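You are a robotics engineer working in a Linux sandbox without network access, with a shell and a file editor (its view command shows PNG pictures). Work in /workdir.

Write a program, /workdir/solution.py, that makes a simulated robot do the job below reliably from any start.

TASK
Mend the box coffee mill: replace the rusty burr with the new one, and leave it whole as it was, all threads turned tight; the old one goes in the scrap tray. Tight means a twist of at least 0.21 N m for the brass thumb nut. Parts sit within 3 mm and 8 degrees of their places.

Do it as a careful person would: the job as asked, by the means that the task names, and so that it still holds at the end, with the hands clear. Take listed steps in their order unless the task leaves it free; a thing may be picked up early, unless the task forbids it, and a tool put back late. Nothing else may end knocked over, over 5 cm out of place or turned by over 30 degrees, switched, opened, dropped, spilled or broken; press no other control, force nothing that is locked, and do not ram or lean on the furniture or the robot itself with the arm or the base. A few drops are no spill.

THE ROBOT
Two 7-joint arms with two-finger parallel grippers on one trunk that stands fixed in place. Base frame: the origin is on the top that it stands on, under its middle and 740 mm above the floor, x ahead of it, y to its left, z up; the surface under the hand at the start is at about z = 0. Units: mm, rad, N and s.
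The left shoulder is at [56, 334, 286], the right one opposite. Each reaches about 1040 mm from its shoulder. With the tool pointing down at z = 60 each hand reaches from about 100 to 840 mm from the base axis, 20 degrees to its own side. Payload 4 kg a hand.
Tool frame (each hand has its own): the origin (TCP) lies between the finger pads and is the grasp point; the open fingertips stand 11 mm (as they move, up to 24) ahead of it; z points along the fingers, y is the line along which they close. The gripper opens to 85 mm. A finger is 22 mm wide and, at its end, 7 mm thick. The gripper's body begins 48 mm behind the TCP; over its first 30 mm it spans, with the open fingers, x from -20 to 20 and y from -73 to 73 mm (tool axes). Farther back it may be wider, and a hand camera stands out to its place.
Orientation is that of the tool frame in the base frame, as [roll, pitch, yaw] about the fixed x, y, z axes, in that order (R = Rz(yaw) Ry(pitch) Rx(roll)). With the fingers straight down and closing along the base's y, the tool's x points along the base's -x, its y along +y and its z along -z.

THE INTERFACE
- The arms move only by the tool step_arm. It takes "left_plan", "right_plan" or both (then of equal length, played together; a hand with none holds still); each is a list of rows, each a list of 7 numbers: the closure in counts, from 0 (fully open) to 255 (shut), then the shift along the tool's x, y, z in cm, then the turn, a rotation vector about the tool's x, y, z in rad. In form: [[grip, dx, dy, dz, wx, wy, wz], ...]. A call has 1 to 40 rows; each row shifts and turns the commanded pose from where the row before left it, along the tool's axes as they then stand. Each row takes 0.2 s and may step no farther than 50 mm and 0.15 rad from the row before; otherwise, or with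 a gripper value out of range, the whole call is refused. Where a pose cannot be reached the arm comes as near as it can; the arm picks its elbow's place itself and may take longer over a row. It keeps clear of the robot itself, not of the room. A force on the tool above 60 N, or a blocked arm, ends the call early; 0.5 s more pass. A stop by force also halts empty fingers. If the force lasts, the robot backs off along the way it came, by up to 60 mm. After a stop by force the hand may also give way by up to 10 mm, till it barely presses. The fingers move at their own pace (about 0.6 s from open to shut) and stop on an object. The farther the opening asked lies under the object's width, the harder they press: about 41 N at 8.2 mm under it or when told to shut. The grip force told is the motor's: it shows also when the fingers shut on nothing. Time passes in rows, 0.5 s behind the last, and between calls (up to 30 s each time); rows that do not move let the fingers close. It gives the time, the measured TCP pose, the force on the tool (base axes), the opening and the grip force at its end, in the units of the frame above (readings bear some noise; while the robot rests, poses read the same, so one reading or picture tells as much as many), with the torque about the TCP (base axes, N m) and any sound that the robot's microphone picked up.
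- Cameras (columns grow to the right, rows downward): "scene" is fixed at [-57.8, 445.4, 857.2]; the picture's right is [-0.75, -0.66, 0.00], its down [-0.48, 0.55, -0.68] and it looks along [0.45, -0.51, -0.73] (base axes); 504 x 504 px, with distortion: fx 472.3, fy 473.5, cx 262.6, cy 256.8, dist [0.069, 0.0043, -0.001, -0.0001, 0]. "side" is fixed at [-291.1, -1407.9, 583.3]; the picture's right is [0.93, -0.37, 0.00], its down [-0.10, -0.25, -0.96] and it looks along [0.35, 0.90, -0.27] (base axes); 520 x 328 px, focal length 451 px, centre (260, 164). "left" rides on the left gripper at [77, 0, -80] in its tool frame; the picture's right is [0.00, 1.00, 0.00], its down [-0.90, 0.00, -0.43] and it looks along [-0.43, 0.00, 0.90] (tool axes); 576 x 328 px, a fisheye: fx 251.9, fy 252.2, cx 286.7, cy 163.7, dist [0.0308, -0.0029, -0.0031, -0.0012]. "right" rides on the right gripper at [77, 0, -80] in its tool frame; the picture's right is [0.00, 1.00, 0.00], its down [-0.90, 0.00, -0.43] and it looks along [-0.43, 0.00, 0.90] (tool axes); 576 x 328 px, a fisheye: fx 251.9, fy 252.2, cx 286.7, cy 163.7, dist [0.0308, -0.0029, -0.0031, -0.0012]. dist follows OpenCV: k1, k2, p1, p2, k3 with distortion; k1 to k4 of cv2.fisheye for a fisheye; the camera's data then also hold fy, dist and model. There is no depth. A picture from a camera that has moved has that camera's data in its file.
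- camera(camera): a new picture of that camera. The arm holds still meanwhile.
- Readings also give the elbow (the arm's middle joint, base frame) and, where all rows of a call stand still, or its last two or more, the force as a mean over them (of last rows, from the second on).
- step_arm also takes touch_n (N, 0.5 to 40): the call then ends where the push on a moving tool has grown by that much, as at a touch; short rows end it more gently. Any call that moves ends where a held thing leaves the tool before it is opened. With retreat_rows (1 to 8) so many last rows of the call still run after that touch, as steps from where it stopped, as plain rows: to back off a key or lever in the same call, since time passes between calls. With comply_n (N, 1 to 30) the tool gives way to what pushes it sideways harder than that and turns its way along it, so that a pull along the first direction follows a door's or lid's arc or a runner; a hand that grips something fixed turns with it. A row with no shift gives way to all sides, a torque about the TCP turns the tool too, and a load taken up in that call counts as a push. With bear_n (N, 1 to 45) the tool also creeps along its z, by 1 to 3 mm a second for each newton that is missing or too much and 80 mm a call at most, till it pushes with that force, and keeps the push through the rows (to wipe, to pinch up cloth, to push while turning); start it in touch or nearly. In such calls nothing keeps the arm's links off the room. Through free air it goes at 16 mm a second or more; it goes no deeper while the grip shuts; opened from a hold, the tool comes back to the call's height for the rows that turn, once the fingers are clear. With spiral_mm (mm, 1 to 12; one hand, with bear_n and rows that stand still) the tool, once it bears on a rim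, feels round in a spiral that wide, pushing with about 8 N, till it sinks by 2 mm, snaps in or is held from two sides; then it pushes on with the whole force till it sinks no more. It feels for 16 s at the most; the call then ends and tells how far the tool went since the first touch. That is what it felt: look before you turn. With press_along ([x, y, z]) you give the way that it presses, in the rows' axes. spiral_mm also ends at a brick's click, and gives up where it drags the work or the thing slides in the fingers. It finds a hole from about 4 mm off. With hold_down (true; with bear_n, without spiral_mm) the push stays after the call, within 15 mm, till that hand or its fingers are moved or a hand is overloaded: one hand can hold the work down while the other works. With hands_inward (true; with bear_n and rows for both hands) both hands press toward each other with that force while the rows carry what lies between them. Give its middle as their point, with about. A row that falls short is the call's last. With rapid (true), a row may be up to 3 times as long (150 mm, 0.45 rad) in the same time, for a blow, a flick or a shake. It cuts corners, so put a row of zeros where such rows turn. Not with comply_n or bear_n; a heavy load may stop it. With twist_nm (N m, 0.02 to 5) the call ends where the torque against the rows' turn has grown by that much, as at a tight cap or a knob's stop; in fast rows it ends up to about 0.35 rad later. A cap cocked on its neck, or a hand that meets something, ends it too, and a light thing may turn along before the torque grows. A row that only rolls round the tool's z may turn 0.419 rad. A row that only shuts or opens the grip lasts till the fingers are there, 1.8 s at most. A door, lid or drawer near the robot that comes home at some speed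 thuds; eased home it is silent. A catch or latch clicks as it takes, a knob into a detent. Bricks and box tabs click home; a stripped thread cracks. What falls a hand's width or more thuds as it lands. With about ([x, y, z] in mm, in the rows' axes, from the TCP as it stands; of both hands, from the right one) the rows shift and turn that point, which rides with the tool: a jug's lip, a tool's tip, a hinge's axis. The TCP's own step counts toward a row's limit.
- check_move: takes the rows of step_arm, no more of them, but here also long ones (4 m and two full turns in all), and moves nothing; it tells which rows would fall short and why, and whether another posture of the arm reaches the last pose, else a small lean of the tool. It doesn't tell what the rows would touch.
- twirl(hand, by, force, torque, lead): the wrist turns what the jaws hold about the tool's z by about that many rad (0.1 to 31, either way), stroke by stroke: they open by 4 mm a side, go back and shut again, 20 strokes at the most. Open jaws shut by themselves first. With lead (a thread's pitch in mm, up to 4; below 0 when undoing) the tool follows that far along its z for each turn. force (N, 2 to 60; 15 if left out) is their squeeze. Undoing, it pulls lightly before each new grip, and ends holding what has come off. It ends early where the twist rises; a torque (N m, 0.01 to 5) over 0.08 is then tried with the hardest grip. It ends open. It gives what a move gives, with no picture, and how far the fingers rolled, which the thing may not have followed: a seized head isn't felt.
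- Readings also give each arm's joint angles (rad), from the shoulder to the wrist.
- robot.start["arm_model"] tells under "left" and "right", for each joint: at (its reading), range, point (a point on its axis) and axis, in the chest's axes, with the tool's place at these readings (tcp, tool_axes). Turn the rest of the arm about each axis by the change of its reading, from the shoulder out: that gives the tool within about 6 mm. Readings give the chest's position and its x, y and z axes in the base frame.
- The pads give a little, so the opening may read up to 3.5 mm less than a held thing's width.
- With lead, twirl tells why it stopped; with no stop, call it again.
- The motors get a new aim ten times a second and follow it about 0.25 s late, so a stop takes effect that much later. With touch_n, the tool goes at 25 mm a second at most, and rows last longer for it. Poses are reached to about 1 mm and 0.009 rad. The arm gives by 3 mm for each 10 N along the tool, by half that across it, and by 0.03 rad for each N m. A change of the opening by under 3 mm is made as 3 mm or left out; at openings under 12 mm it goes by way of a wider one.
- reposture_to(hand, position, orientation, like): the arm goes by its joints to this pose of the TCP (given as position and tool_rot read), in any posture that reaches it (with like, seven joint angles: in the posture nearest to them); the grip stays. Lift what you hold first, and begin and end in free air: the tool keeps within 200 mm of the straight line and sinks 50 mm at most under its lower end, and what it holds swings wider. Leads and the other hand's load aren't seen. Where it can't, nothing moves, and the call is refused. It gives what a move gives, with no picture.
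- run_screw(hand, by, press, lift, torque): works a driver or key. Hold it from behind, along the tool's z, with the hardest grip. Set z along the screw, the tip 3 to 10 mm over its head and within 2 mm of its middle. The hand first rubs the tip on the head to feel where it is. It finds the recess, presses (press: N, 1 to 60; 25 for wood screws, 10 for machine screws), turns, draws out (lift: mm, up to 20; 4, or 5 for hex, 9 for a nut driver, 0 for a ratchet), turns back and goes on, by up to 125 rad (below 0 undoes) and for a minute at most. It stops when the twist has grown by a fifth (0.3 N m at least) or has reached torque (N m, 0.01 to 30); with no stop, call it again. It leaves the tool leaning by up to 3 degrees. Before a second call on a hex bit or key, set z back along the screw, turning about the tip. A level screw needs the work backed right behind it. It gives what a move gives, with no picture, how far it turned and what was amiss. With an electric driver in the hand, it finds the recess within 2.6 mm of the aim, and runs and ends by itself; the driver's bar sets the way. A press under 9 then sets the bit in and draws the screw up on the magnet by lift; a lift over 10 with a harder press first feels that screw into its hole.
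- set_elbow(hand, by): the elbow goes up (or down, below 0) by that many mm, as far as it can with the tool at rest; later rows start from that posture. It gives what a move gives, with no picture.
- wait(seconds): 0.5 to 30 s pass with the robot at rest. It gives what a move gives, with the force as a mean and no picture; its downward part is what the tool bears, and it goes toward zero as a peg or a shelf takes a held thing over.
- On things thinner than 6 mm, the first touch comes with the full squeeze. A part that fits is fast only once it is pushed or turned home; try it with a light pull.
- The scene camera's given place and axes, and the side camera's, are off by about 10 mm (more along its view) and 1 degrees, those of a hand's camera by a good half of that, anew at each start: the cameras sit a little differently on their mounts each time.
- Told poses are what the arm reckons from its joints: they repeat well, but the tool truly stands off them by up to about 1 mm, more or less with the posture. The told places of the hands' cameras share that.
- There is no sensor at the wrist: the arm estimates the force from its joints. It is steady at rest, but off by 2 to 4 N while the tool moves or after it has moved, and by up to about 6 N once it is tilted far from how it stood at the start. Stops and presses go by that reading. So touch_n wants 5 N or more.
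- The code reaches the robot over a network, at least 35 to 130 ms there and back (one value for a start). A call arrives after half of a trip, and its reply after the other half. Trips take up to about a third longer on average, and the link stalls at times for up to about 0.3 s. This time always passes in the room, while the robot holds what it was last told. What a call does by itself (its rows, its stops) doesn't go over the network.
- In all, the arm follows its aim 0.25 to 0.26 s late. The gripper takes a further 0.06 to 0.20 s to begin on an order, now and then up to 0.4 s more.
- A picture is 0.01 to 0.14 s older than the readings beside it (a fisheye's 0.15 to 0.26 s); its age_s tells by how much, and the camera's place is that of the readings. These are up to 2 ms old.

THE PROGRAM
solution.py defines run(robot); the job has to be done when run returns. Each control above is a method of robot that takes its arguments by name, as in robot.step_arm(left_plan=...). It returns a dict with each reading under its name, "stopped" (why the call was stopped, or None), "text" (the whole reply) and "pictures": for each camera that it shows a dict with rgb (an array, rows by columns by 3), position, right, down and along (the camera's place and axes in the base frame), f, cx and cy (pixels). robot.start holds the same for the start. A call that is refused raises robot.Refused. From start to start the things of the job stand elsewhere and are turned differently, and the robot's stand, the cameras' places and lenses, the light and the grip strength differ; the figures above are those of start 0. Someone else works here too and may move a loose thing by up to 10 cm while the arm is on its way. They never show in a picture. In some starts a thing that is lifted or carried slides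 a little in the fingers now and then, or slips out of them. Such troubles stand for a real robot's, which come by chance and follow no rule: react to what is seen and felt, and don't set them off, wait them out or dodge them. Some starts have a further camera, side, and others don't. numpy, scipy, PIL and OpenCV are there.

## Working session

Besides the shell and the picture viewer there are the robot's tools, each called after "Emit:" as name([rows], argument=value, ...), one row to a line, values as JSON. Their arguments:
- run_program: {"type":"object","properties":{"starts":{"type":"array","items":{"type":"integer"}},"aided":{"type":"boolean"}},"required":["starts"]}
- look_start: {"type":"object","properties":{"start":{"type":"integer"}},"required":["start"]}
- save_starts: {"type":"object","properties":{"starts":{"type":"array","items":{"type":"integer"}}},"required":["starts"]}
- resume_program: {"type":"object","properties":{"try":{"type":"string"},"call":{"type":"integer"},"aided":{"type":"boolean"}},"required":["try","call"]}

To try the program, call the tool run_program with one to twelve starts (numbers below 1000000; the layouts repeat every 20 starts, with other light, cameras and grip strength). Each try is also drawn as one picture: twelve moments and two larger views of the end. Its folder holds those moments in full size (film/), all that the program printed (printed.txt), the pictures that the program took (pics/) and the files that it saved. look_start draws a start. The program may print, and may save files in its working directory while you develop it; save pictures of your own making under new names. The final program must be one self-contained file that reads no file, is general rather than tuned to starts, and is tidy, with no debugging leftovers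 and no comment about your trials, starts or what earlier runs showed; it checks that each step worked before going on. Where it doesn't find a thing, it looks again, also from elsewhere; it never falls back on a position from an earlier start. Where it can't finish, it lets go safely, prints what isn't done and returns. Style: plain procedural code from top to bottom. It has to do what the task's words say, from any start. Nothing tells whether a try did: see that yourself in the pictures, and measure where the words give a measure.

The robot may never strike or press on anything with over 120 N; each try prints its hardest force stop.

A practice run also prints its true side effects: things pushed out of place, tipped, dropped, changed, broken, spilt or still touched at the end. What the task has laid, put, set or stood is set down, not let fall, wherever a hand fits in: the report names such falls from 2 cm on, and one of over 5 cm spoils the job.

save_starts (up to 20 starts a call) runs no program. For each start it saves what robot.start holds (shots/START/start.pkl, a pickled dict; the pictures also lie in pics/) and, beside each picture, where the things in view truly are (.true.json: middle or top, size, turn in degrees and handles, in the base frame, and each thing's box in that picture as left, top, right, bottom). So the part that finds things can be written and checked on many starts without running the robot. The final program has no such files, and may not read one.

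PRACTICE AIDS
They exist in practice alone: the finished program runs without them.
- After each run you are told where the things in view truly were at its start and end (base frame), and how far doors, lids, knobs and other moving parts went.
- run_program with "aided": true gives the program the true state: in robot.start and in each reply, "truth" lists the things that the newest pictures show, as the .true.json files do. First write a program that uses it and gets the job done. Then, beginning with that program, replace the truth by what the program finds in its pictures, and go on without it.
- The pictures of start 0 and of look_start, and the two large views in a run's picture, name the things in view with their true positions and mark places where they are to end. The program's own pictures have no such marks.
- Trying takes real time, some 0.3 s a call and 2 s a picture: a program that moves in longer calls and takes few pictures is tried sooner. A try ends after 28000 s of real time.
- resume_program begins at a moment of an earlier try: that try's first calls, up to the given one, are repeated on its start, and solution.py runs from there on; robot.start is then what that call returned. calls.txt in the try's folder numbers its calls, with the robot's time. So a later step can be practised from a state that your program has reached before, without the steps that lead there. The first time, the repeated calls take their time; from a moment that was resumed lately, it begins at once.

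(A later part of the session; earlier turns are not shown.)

```bash
cd /workdir && ls && cat src/aided.py
```

```text
crops.py
e.py
mont.py
pics
runs
shots
solution.py
src
start0
tab.py
xlib.py
import pickle, time
import numpy as np
from scipy.spatial.transform import Rotation as Rot
np.set_printoptions(precision=1, suppress=True, linewidth=200)
T0 = time.time()
S = {}
LOG = []
BOARD = 8.0
SHOULDER = np.array([60., -335., 286.])
PARTS = {
    'nut': dict(width=28, height=18, seat=148, tilt=0, up=31, back=0, open=44, true='brass thumb nut'),
    'crank': dict(width=22, height=14, seat=134, tilt=0, up=27.5, back=0, open=40, true='crank handle'),
    'sleeve': dict(width=20, height=32, seat=102, tilt=0, up=38, back=0, open=35, true='spacer sleeve'),
    'hopper': dict(width=80, height=36, seat=92, tilt=0, up=31, back=0, open=85, true='brass hopper'),
    'ring': dict(width=56, height=26, seat=66, tilt=44, up=24.5, back=4, open=72, true='grinding ring'),
    'old burr': dict(width=37, height=24, seat=66, tilt=44, up=26.5, back=8, open=52, true='rusty burr'),
    'new burr': dict(width=37, height=24, seat=66, tilt=44, up=26.5, back=8, open=52, true='new burr'),
}
class Lost(Exception): pass
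def ori(yaw, tilt=0):
    return Rot.from_euler('z', yaw, degrees=True).as_matrix() @ np.diag([-1., 1, -1]) @ Rot.from_euler('y', tilt, degrees=True).as_matrix()
def measured(h='right'):
    r = S['read']
    return np.array(r[h + '_position'], float), Rot.from_euler('xyz', r[h + '_tool_rot']).as_matrix()
def counts(w): return int(np.clip(round((85.2 - w) * 3), 0, 255))
def say(*a): print('[%.0f %.0f]' % (time.time() - T0, S['read']['clock']), *a)
def send(rows, **k):
    r = S['read'] = S['robot'].step_arm(right_plan=[[S['grip']] + [float(v) for v in row] for row in rows], **k)
    p, R = S['aim']
    for row in rows:
        p = p + R @ np.array(row[:3]) * 10; R = R @ Rot.from_rotvec(row[3:]).as_matrix()
    S['aim'] = p, R
    notes = [l for l in r['text'].split('\n') if not l.startswith(('left', 'right_', 'chest', 'clock', 'right joints'))]
    if r['stopped'] or 'bear_n' in k or 'out of reach' in r['text']:
        S['aim'] = measured(); S['n'] = 0
    notes = [l for l in notes if 'changed by as much' not in l and 'torque grew' not in l]
    if notes: say('NOTE', notes, r['right_position'], r['right_width'])
    return r
def settle():
    p, R = S['aim']; q, Q = measured(); S['n'] += 1; g = max(1 / (S['n'] + 0.5), 0.2)
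    if np.linalg.norm(q - p) > 2: g = 1
    S['aim'] = p + g * (q - p), R @ Rot.from_rotvec(g * Rot.from_matrix(R.T @ Q).as_rotvec()).as_matrix()
def move(way, still=0, **k):
    """way: list of (position, yaw, tilt, mm per row)"""
    p, R = S['aim']; yaw0, tilt0 = S['angles']; rows = []
    for target, yaw, tilt, pace in way:
        target = np.array(target, float); start = p
        n = int(max(1, np.ceil(np.linalg.norm(target - p) / pace), np.ceil(np.hypot(yaw - yaw0, tilt - tilt0) / 7.5)))
        for i in range(1, n + 1):
            q = start + (target - start) * i / n; Q = ori(yaw0 + (yaw - yaw0) * i / n, tilt0 + (tilt - tilt0) * i / n)
            rows.append(list(R.T @ (q - p) / 10) + list(Rot.from_matrix(R.T @ Q).as_rotvec())); p, R = q, Q
        yaw0, tilt0 = yaw, tilt
    rows += [[0] * 6] * still
    S['angles'] = yaw0, tilt0
    while rows:
        r = send(rows[:40], **k); rows = rows[40:]
        if r['stopped']:
            if S['held'] and r['right_width'] < PARTS[S['held']]['width'] - 5: raise Lost()
            return r
    if not k: settle()
    if S['held'] and r['right_width'] < PARTS[S['held']]['width'] - 5: raise Lost()
    return r
def roll(angle, step=0.4, **k):
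    n = int(np.ceil(abs(angle) / step - 1e-6)); R0 = measured()[1]
    r = send([[0, 0, 0, 0, 0, angle / n]] * n, **k)
    yaw = S['angles'][0] - np.degrees(angle)
    if r['stopped'] or 'out of reach' in r['text']:
        now = np.degrees(r['right_tool_rot'][2]) - 180
        yaw = S['angles'][0] - np.sign(angle) * ((np.sign(angle) * (S['angles'][0] - now) + 10) % 360 - 10)
    S['angles'] = yaw, 0
    return r
def grip(w):
    S['grip'] = counts(w); return send([[0] * 6])
def look(tag, cam='right'):
    r = S['robot'].camera(camera=cam)
    T = {t['name']: t for t in r['truth']}
    S['T'].update(T)
    LOG.append(dict(tag=tag, cam=cam, pic=r['pictures'][cam], pose=measured(), width=S['read']['right_width'], truth=T, held=S['held'], clock=S['read']['clock']))
    return T
def true_base(name):
    t = S['T'][PARTS[name]['true']]; c = np.array(t['centre'], float)
    if name == 'crank':
        a = np.radians(t['yaw']); return np.array([c[0] - 14 * np.cos(a), c[1] - 14 * np.sin(a), c[2] - 15])
    return c - [0, 0, PARTS[name]['height'] / 2]
def tcp(name, base, yaw):
    P = PARTS[name]; a = np.radians(yaw)
    return np.array(base, float) + [P['back'] * np.cos(a), P['back'] * np.sin(a), P['up']]
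def at(name, xy, z, yaw, pace=40):
    return tcp(name, [xy[0], xy[1], z], yaw), yaw, PARTS[name]['tilt'], pace
def reach(p, yaw, tilt):
    return np.linalg.norm(np.array(p) - 310 * ori(yaw, tilt)[:, 2] - SHOULDER)
def pick_yaw(name, xy, want=-90):
    for d in range(0, 120, 5):
        for yaw in (want + d, want - d):
            if -170 < yaw < 10 and all(285 < reach(*at(name, xy, z, yaw)[:3]) < 700 for z in (8, 100, 180)): return yaw
    return want
def rise(z=215):
    p = S['aim'][0]; return np.array([p[0], p[1], max(z, p[2])]), *S['angles'], 40
def mill(): return np.array(S['T']['box mill body']['centre'][:2], float)
def choose_spot(name):
    m = mill(); best = None
    obst = [(m, 80), (np.array(S['T']['scrap tray']['centre'][:2]), 72), (np.array(S['T']['new burr']['centre'][:2]), 35)] + S['spots']
    own = [(np.zeros(2), PARTS[name]['width'] / 2 + 8)] + ([(np.array([0, -60.]), 14), (np.array([0, 33.]), 14)] if name == 'crank' else [])
    for dx in range(-100, 141, 10):
        for dy in range(-400, 200, 10):
            xy = m + [dx, dy]
            if dx + PARTS[name]['width'] / 2 > 150 or not all(285 < reach(*at(name, xy, z, -90)[:3]) < 705 for z in (8, 100, 178)): continue
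            gap = min(np.linalg.norm(xy + o - c) - r - q for c, r in obst for o, q in own)
            cost = np.hypot(dx, dy) - 6 * min(gap, 40)
            if best is None or cost < best[0]: best = cost, xy
    S['spots'] += [(best[1] + o, q) for o, q in own]
    return best[1]
def lower(name, xy, z, yaw, force=6):
    for _ in range(4):
        r = move([at(name, xy, z - 4, yaw, 4)], touch_n=force)
        off = measured()[0][2] - PARTS[name]['up'] - z
        if off < 1.5: break
        say('early touch', off, r['right_contact_force'])
    return off
def held_report(name):
    t = S['T'][PARTS[name]['true']]
    say('in hand', name, tcp(name, true_base(name), S['angles'][0]) - measured()[0], 'tilt', t['tilt'], 'w', S['read']['right_width'], S['read']['right_finger_force'])
def set_down(name, xy, z, yaw):
    p = S['aim'][0]
    move([([p[0], p[1], 176 + PARTS[name]['up']], *S['angles'], 15), at(name, xy, 176, yaw, 30), at(name, xy, 50, yaw, 30)], still=1)
    look('hover ' + name); held_report(name)
    if name == 'old burr' and np.linalg.norm(xy - S['T']['scrap tray']['centre'][:2]) > 3:
        xy = np.array(S['T']['scrap tray']['centre'][:2], float); say('TRAY MOVED', xy); move([at(name, xy, 50, yaw, 30)])
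    move([at(name, xy, z + 12, yaw, 20)])
    say('set down', name, lower(name, xy, z, yaw))
    S['held'] = None; grip(PARTS[name]['open'])
    move([at(name, xy, 60, yaw, 30)], still=1); look('parked ' + name)
def fetch(name):
    for attempt in range(4):
        base = true_base(name); yaw = pick_yaw(name, base[:2]) if name != 'crank' else S['T']['crank handle']['yaw']
        hover = 60 if base[2] < 30 else (165 if PARTS[name]['tilt'] else max(base[2] + 30, 165 - PARTS[name]['up'] + 30))
        S['grip'] = counts(PARTS[name]['open'])
        if np.linalg.norm(S['aim'][0][:2] - base[:2]) < 25: move([at(name, base[:2], hover, yaw)], still=1)
        else: move([rise(205), at(name, base[:2], 205 - PARTS[name]['up'], yaw), at(name, base[:2], hover, yaw)], still=1)
        look('fetch ' + name)
        now = true_base(name)
        if S['T'][PARTS[name]['true']]['tilt'] > 20: say('TIPPED', S['T'][PARTS[name]['true']]); raise RuntimeError('tipped')
        if np.linalg.norm(now - base) > 5: say('MOVED', name, base, now); continue
        z = BOARD if now[2] < 11 else PARTS[name]['seat'] if now[2] > 40 else now[2]
        move([at(name, now[:2], z + 20, yaw, 20)]) if name != 'hopper' else None
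        r = move([at(name, now[:2], z, yaw, 5)], touch_n=10)
        if r['stopped']: say('blocked', measured()[0]); look('blocked ' + name); move([at(name, now[:2], hover, yaw)]); continue
        r = grip(PARTS[name]['width'] - 9)
        say('grasp', name, r['right_width'], r['right_finger_force'], r['right_contact_force'])
        if abs(r['right_width'] - PARTS[name]['width']) < 3: S['held'] = name; return yaw
        grip(PARTS[name]['open']); look('missed ' + name)
    raise RuntimeError('no grasp')
def over_shaft(name, yaw):
    p = S['aim'][0]
    move([([p[0], p[1], 176 + PARTS[name]['up']], *S['angles'], 25), at(name, mill(), 176, yaw, 30)], still=1)
    look('shaft ' + name); held_report(name)
    off = (tcp(name, true_base(name), yaw) - measured()[0])[:2]
    return mill() - (off if np.linalg.norm(off) > 1.5 else 0)
def insert(name):
    yaw = -90; xy = over_shaft(name, yaw); seat = PARTS[name]['seat']
    move([at(name, xy, 166, yaw, 10)])
    for _ in range(5):
        r = move([at(name, xy, seat - 4, yaw, 5)], touch_n=8)
        z = measured()[0][2] - PARTS[name]['up']; say('insert', name, z - seat, r['right_contact_force'])
        if z < seat + 2: break
        if z > 152: send([[0] * 6] * 2, bear_n=8, spiral_mm=5, press_along=[float(v) for v in S['aim'][1].T @ [0, 0, -1]]); xy = (measured()[0] - tcp(name, [0, 0, 0], yaw))[:2]
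    S['held'] = None; grip(PARTS[name]['open'])
    move([at(name, xy, 178, yaw, 30)], still=1); look('seated ' + name); t = S['T'][PARTS[name]['true']]; say('seated', name, t['centre'], t['yaw'], t['tilt'])
def recover(name):
    say('LOST', name, measured()[0]); S['held'] = None
    look('lost ' + name); S['robot'].wait(seconds=2); grip(85); move([rise(300)], still=1); look('lost2 ' + name); look('lost3 ' + name, 'scene')
    say('lies', S['T'][PARTS[name]['true']])
def job():
    robot = S['robot']
    p, R = measured('left'); d = (np.array([350, 560, 400]) - p); n = int(np.ceil(np.linalg.norm(d) / 45))
    S['read'] = robot.step_arm(left_plan=[[0] + list(map(float, R.T @ d / n / 10)) + [0, 0, 0]] * n)
    move([([330, -20, 350], 0, 20, 45)], still=1); look('survey')
    m = mill()
    move([([m[0], m[1], 235], 0, 0, 45)], still=1); look('cal0')
    move([([m[0], m[1] - 10, 215], -90, 40, 45)], still=1); look('cal1')
    S['grip'] = counts(44)
    move([([m[0], m[1], 215], -180, 0, 45)], still=1); look('cal2')
    j7 = S['read']['right_joint angles'][6]; lo = -180 - np.degrees(j7 + 2.6); say('joints', S['read']['right_joint angles'], lo)
    m = mill(); z = 148
    move([at('nut', m, 175, lo), at('nut', m, z, lo, 15)])
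    for k in range(10):
        grip(19); z0 = measured()[0][2]
        send([[0, 0, -0.35, 0, 0, 0]]); f0 = S['read']['right_contact_force'], measured()[0][2] - z0
        roll(-5.6); r = S['read']; say('undo', k, f0, r['right_contact_force'], measured()[0] - [*m, z0], r['right_joint angles'], r['right_width'])
        if measured()[0][2] - z0 > 2.4:
            r = send([[0, 0, -0.3, 0, 0, 0]]); say('pull', r['right_contact_force'], measured()[0][2] - z0)
            if measured()[0][2] - z0 > 4.5: break
        z += 5.6 / 6.283 * 1.2
        move([at('nut', m, z, S['angles'][0])], touch_n=30); grip(38); roll(5.6); settle(); move([at('nut', m, z, lo)])
    S['held'] = 'nut'
    try:
        move([at('nut', m, 176, S['angles'][0], 10)]); roll(np.radians(S['angles'][0] + 90))
    except Lost: recover('nut')
    for name in ('nut', 'crank', 'sleeve', 'hopper', 'ring', 'old burr'):
        xy = np.array(S['T']['scrap tray']['centre'][:2], float) if name == 'old burr' else choose_spot(name)
        for attempt in range(4):
            try:
                if not S['held']: fetch(name)
                set_down(name, xy, 12 if name == 'old burr' else BOARD, pick_yaw(name, xy)); break
            except Lost: recover(name)
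    for name in ('new burr', 'ring', 'hopper', 'sleeve', 'crank', 'nut'):
        for attempt in range(4):
            try:
                fetch(name)
                if name != 'nut': insert(name)
                else: xy = over_shaft(name, -90)
                break
            except Lost: recover(name)
    hi = lo + np.degrees(5.6); m = mill()
    roll(-np.radians(hi + 90)); move([at('nut', xy, 165, hi, 10)]); r = move([at('nut', xy, 152, hi, 2)], touch_n=6); say('nut touch', measured()[0][2] - 31)
    move([at('nut', xy, 153, hi)]); say('pre', measured()[0][2] - 31, S['read']['right_contact_force'])
    S['held'] = None; z = 155.2
    for k in range(6):
        r = roll(5.6, twist_nm=0.7); say('do', k, measured()[0][2] - 31, r['right_contact_force'], r['right_torque'], r['stopped'] is not None)
        z -= 5.6 / 6.283 * 1.2
        grip(38); roll(-np.radians(hi - S['angles'][0])); settle(); move([at('nut', m, z, hi)]); grip(19)
    seen = []; done = False
    for stroke in range(3):
        for k in range(22):
            r = roll(0.25); seen.append(r['right_torque'][2])
            if len(seen) > 4 and np.mean(seen[-4:]) > 0.33 or len(seen) > 6 and np.mean(seen[-6:]) > 0.25: done = True; break
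        say('twist', seen); look('tight'); say([(S['T'][n]['centre'], S['T'][n]['yaw']) for n in ('brass thumb nut', 'crank handle', 'box mill body')])
        grip(38)
        if done: break
        z = max(148, z - 1.05); roll(-np.radians(hi - S['angles'][0])); settle(); move([at('nut', m, z, hi)]); grip(19)
    move([rise(235)], still=1); look('end')
def run(robot):
    S.update(robot=robot, read=robot.start, grip=0, held=None, n=0, angles=(0, 0), spots=[], T={t['name']: t for t in robot.start['truth']})
    S['aim'] = measured()
    try: job()
    except Exception:
        import traceback; traceback.print_exc()
    finally: pickle.dump(LOG, open('log.pkl', 'wb'))
    say('end')
```

```bash
cd /workdir && ls runs && ls runs/015_start1 && cat mont.py crops.py && ls shots/0 shots/0/pics && cat shots/0/pics/*scene.true.json | head -c 3000
```

```text
002_start0
003_start0
004_start0
005_start0
006_start0
007_start0
008_start0
009_start0
010_start0
011_start0
012_start0
013_start0
014_start0
015_start1
015_start7
016_start2
016_start3
016_start4
016_start5
016_start6
016_start7
calls.txt
film
film.png
log.pkl
pics
printed.txt
solution.py
import sys
from PIL import Image
# usage: mont.py out cols scale files...
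out=sys.argv[1];cols=int(sys.argv[2]);sc=float(sys.argv[3]);fs=sys.argv[4:]
ims=[Image.open(f).convert('RGB') for f in fs]
ims=[i.resize((int(i.width*sc),int(i.height*sc)),Image.BICUBIC) for i in ims]
w=max(i.width for i in ims);h=max(i.height for i in ims)
W=Image.new('RGB',(w*cols,h*((len(ims)+cols-1)//cols)))
for k,i in enumerate(ims): W.paste(i,((k%cols)*w,(k//cols)*h))
W.save(out)
import sys
from PIL import Image
# crops.py out cols scale x0,y0,x1,y1 files...   (file may be name:x0,y0,x1,y1)
out=sys.argv[1];cols=int(sys.argv[2]);sc=float(sys.argv[3]);box=tuple(map(int,sys.argv[4].split(',')));ims=[]
for f in sys.argv[5:]:
    b=box
    if ':' in f: f,b=f.split(':'); b=tuple(map(int,b.split(',')))
    i=Image.open(f).convert('RGB').crop(b); ims.append(i.resize((int(i.width*sc),int(i.height*sc)),Image.BICUBIC))
w=max(i.width for i in ims);h=max(i.height for i in ims)
W=Image.new('RGB',(w*cols,h*((len(ims)+cols-1)//cols)))
for k,i in enumerate(ims): W.paste(i,((k%cols)*w,(k//cols)*h))
W.save(out)
shots/0:
pics
start.pkl

shots/0/pics:
000_left.json
000_left.png
000_left.true.json
000_right.json
000_right.png
000_right.true.json
000_scene.json
000_scene.png
000_scene.true.json
000_side.json
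000_side.png
000_side.true.json
{"time_s": 0.0, "things": [{"name": "new burr", "centre": [254.0, -111.0, 20.0], "size": [37.0, 37.0, 24.0], "yaw": -8.0, "tilt": 0, "foot_top_z": [8.0, 32.0], "box": [316, 303, 334, 321]}, {"name": "grinding ring", "centre": [315.0, 130.0, 79.0], "size": [56.0, 56.0, 26.0], "yaw": -90.0, "tilt": 0, "foot_top_z": [66.0, 92.0], "box": [210, 340, 241, 372]}, {"name": "brass hopper", "centre": [315.0, 130.0, 110.0], "size": [80.0, 80.0, 36.0], "yaw": -90.0, "tilt": 0, "foot_top_z": [92.0, 128.0], "box": [200, 322, 246, 366]}, {"name": "spacer sleeve", "centre": [315.0, 130.0, 118.0], "size": [20.0, 20.0, 32.0], "yaw": -90.0, "tilt": 0, "foot_top_z": [102.0, 134.0], "box": [218, 341, 230, 353]}, {"name": "crank handle", "centre": [315.0, 116.0, 149.0], "size": [119.0, 24.0, 30.0], "yaw": -90.0, "tilt": 0, "foot_top_z": [134.0, 164.0], "box": [201, 303, 252, 358]}, {"name": "brass thumb nut", "centre": [315.0, 130.0, 157.0], "size": [28.0, 28.0, 18.0], "yaw": -90.0, "tilt": 0, "foot_top_z": [148.0, 166.0], "box": [214, 322, 231, 341]}, {"name": "rusty burr", "centre": [315.0, 130.0, 78.0], "size": [37.0, 37.0, 24.0], "yaw": -90.0, "tilt": 0, "foot_top_z": [66.0, 90.0], "box": [218, 348, 232, 358]}, {"name": "scrap tray inside", "top": [355.0, -200.0, 12.0], "size": [104.0, 84.0], "yaw": -90.0}, {"name": "scrap tray", "centre": [355.0, -200.0, 20.0], "size": [110.0, 90.0, 24.0], "yaw": -90.0, "tilt": 0, "foot_top_z": [8.0, 32.0], "box": [284, 241, 340, 290]}, {"name": "box coffee mill leaflet", "centre": [606.0, 127.0, 133.0], "size": [420.0, 193.0, 265.0], "yaw": -89.0, "tilt": 0, "foot_top_z": [0.0, 265.0], "box": [-2, 145, 229, 390]}, {"name": "box mill body", "centre": [315.0, 130.0, 84.0], "size": [124.0, 124.0, 152.0], "yaw": -90.0, "tilt":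 0, "foot_top_z": [8.0, 160.0], "box": [182, 345, 272, 417]}, {"name": "box mill drawer", "centre": [308.0, 130.0, 31.0], "handles": [[254.0, 130.0, 36.0]], "moves": "slides", "axis": [-1.0, 0.0, 0.0], "now": 0.0, "shut_open": [0.0, 60.0], "box": [231, 366, 258, 401]}, {"name": "green board", "centre": [335.0, 130.0, 4.0], "size": [880.0, 320.0, 8.0], "yaw": -90.0, "tilt": 0, "foot_top_z": [0.0, 8.0], "box": [-6, 217, 406, 525]}, {"name": "blue napkin", "centre": [334.0, -421.0, 25.0], "corners": [[423.0, -388.0, 5.0], [214.0, -402.0, 30.0], [240.0, -464.0, 39.0], [444.0, -429.0, 1.0]], "top_z": 70.0, "own_corners": [[350.0, -389.0, 1.0], [444.0, -429.0, 1.0], [366.0, -370.0, 36.0], [214.0, -402.0, 30.0]], "lies_open": 0.18, "box": [334, 192, 418, 245]}]}
```

```bash
cd /workdir && cat > dump.py <<'E'
import pickle,sys,numpy as np
from PIL import Image, ImageDraw
# dump.py log out cols scale idx...
L=pickle.load(open(sys.argv[1],'rb')); out=sys.argv[2]; cols=int(sys.argv[3]); sc=float(sys.argv[4])
idx=[int(i) for i in sys.argv[5:]] or range(len(L))
ims=[]
for i in idx:
    im=Image.fromarray(L[i]['pic']['rgb']); im=im.resize((int(im.width*sc),int(im.height*sc)),Image.BICUBIC)
    ImageDraw.Draw(im).text((3,3),'%d %s'%(i,L[i]['tag']),fill=(255,0,255)); ims.append(im)
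w=max(i.width for i in ims);h=max(i.height for i in ims)
W=Image.new('RGB',(w*cols,h*((len(ims)+cols-1)//cols)))
for k,i in enumerate(ims): W.paste(i,((k%cols)*w,(k//cols)*h))
W.save(out)
E
python -c "
import pickle
L=pickle.load(open('runs/015_start1/log.pkl','rb'))
print([(i,l['tag']) for i,l in enumerate(L)])
print({k:(v if k!='rgb' else v.shape) for k,v in L[0]['pic'].items()})
"
python dump.py runs/015_start1/log.pkl /tmp/a.png 3 1 0 1 2 3 4 5 6 7 8 9 10 11 12 13 14
python dump.py runs/015_start1/log.pkl /tmp/b.png 3 1 15 16 17 18 19 20 21 22 23 24 25 26 27 28 29
```

```text
[(0, 'survey'), (1, 'cal0'), (2, 'cal1'), (3, 'cal2'), (4, 'hover nut'), (5, 'parked nut'), (6, 'fetch crank'), (7, 'hover crank'), (8, 'parked crank'), (9, 'fetch sleeve'), (10, 'hover sleeve'), (11, 'parked sleeve'), (12, 'fetch hopper'), (13, 'hover hopper'), (14, 'parked hopper'), (15, 'fetch ring'), (16, 'hover ring'), (17, 'parked ring'), (18, 'fetch old burr'), (19, 'hover old burr'), (20, 'parked old burr'), (21, 'fetch new burr'), (22, 'shaft new burr'), (23, 'seated new burr'), (24, 'fetch ring'), (25, 'shaft ring'), (26, 'seated ring'), (27, 'fetch hopper'), (28, 'shaft hopper'), (29, 'seated hopper'), (30, 'fetch sleeve'), (31, 'shaft sleeve'), (32, 'seated sleeve'), (33, 'fetch crank'), (34, 'shaft crank'), (35, 'seated crank'), (36, 'fetch nut'), (37, 'shaft nut'), (38, 'tight'), (39, 'end')]
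{'position': array([285.1, -20.3, 452.6]), 'right': array([-7.e-04,  1.e+00, -2.e-03]), 'down': array([9.955e-01, 9.000e-04, 9.480e-02]), 'along': array([ 0.0948, -0.0019, -0.9955]), 'f': 251.9, 'cx': 286.7, 'cy': 163.7, 'fy': 252.2, 'dist': array([ 0.0308, -0.0029, -0.0031, -0.0012]), 'model': 'fisheye', 'age_s': 0.178, 'rgb': (328, 576, 3)}
```

View /tmp/a.png

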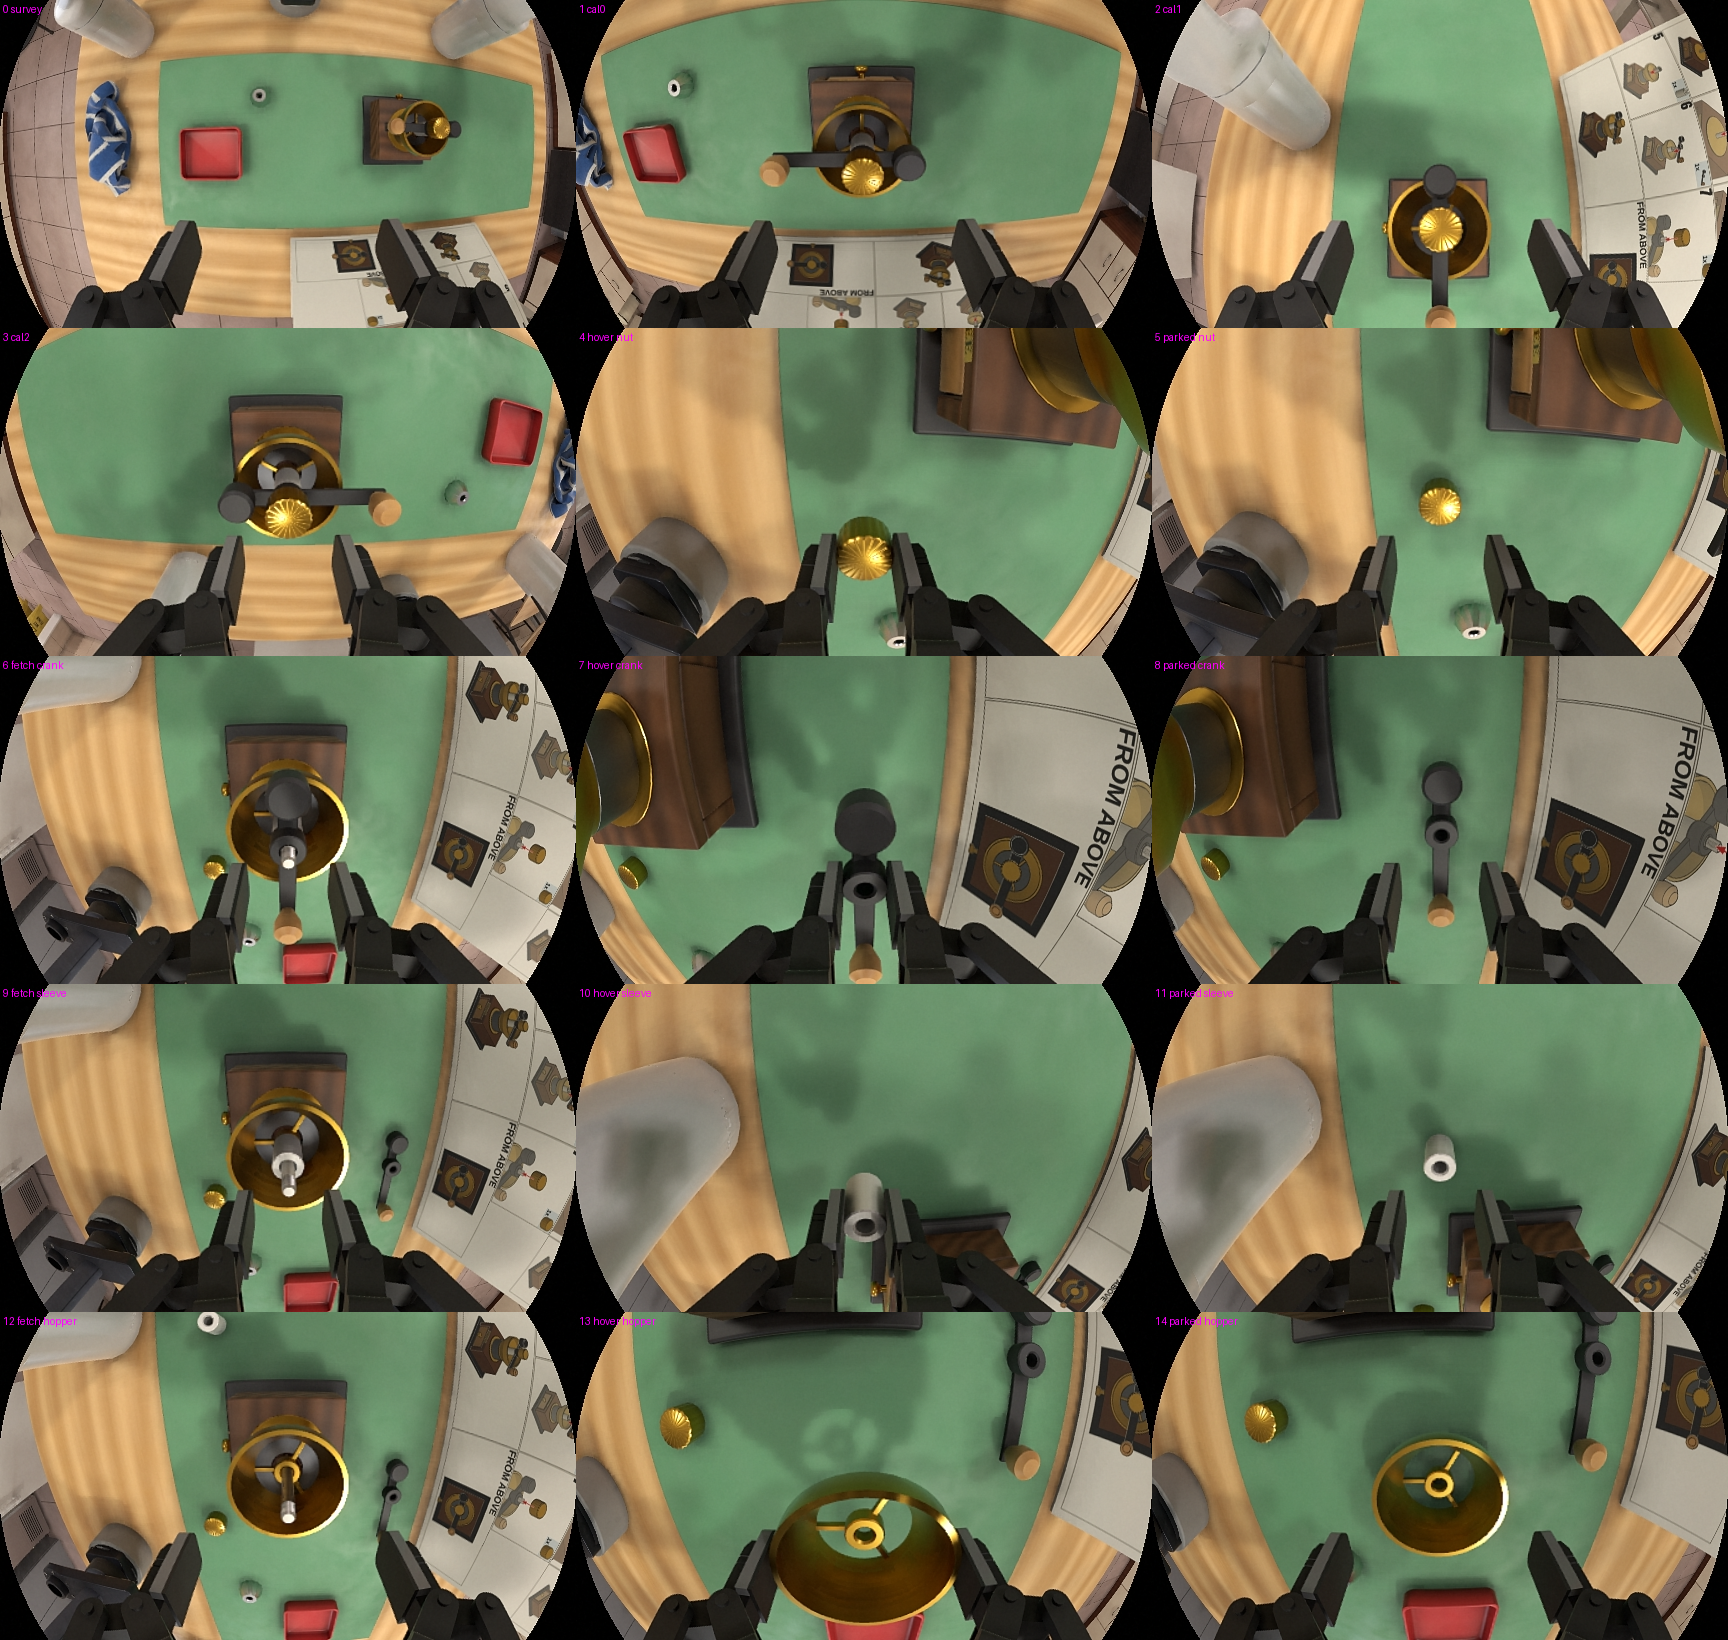

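View /tmp/b.png

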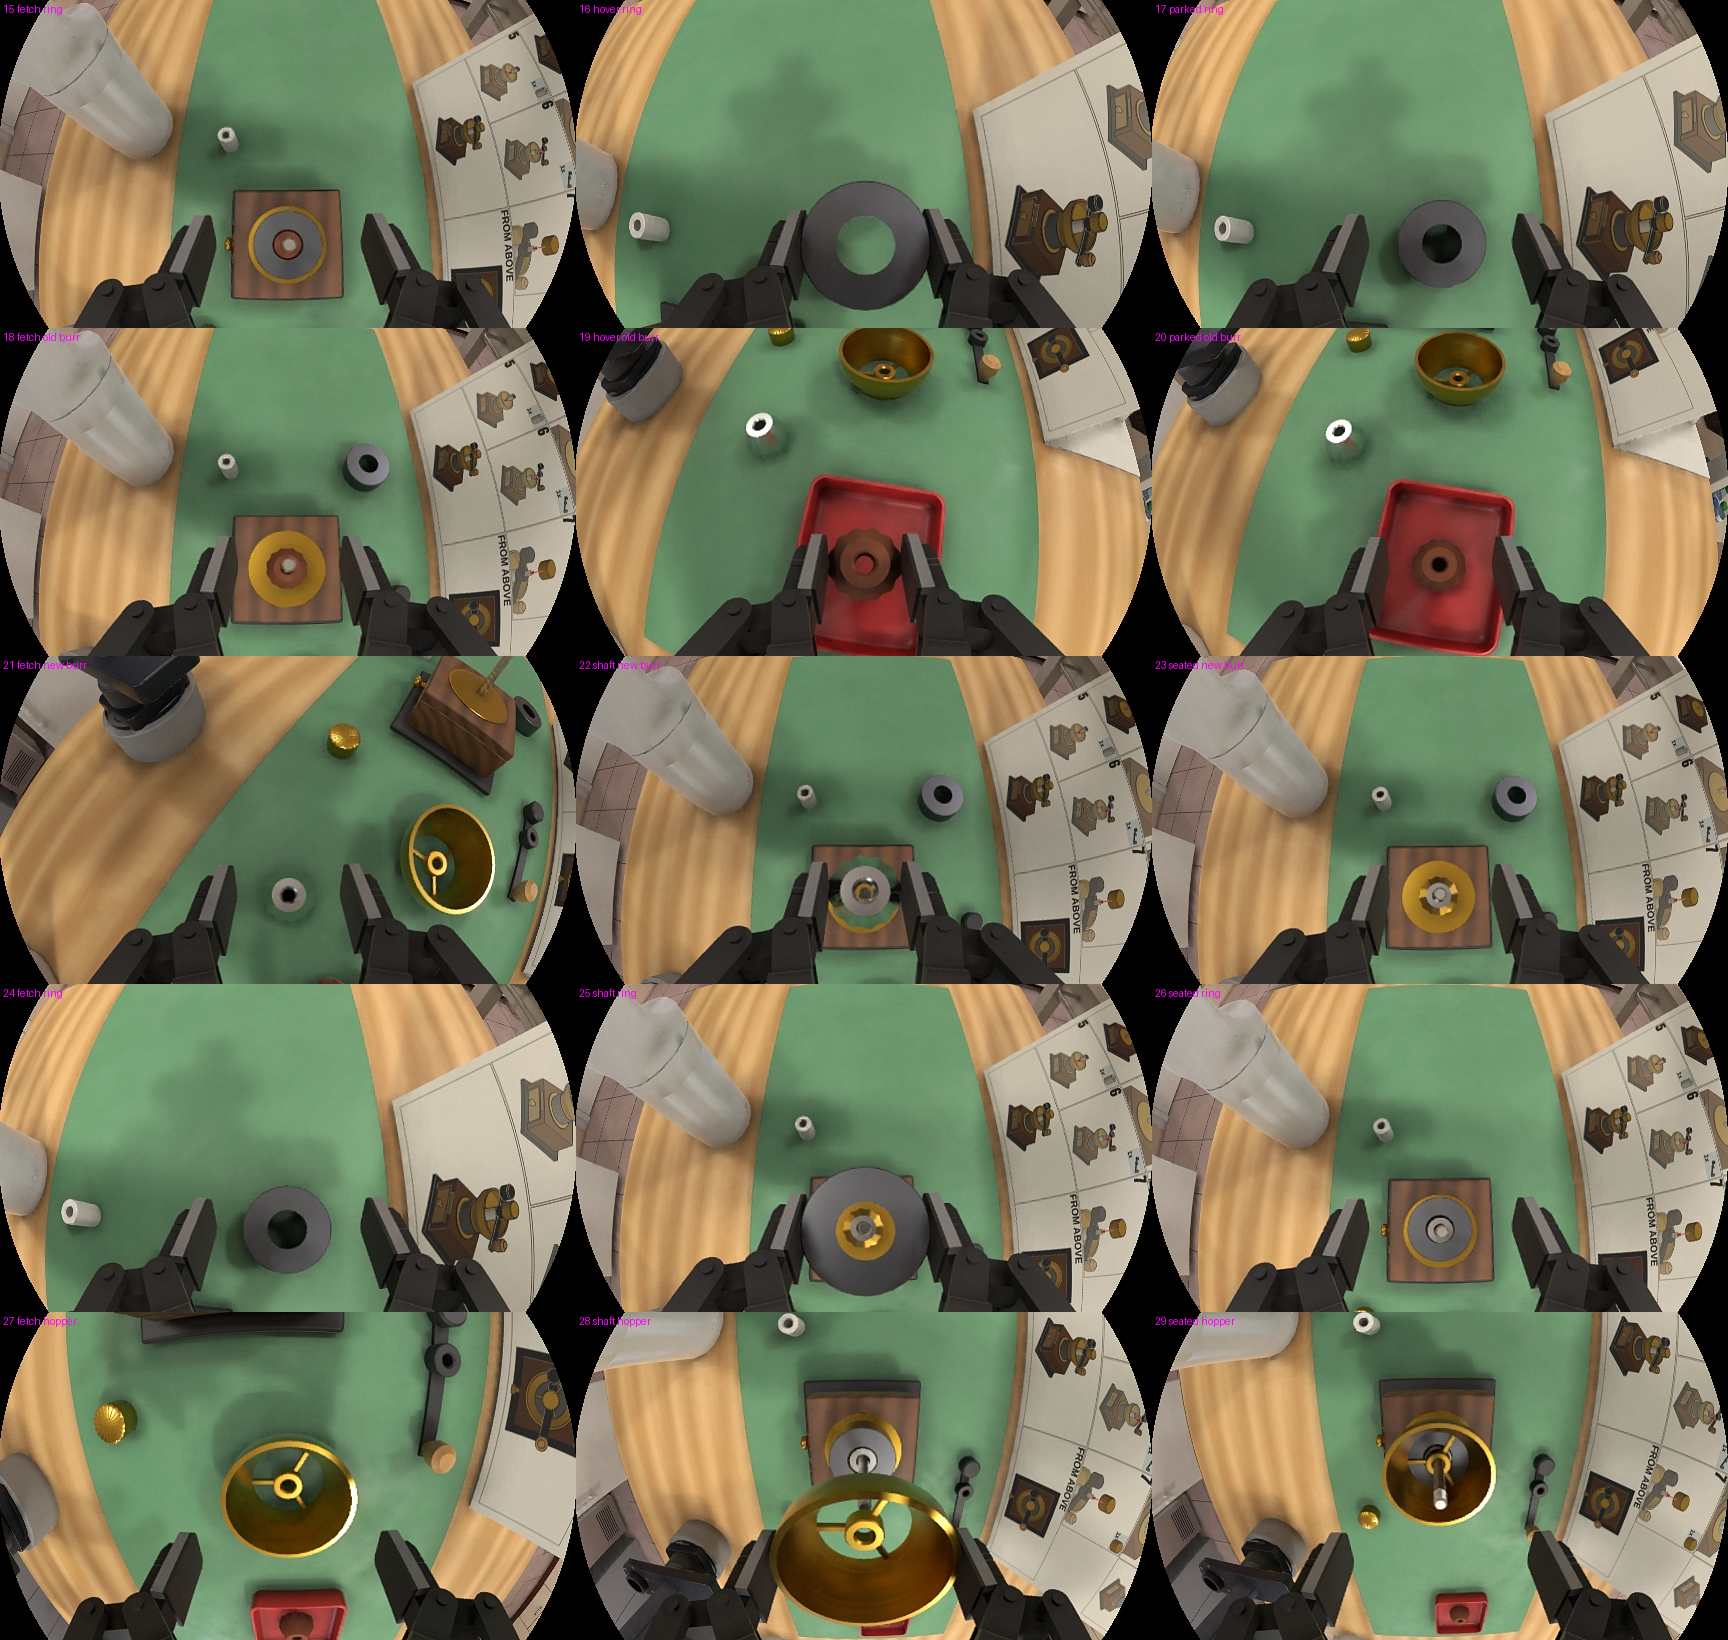

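```bash
cd /workdir && python mont.py /tmp/a.png 4 0.75 $(for i in $(seq 0 19); do echo shots/$i/pics/000_right.png; done); python mont.py /tmp/b.png 5 0.68 $(for i in $(seq 0 19); do echo shots/$i/pics/000_scene.png; done)
```

```text
(no output)
```

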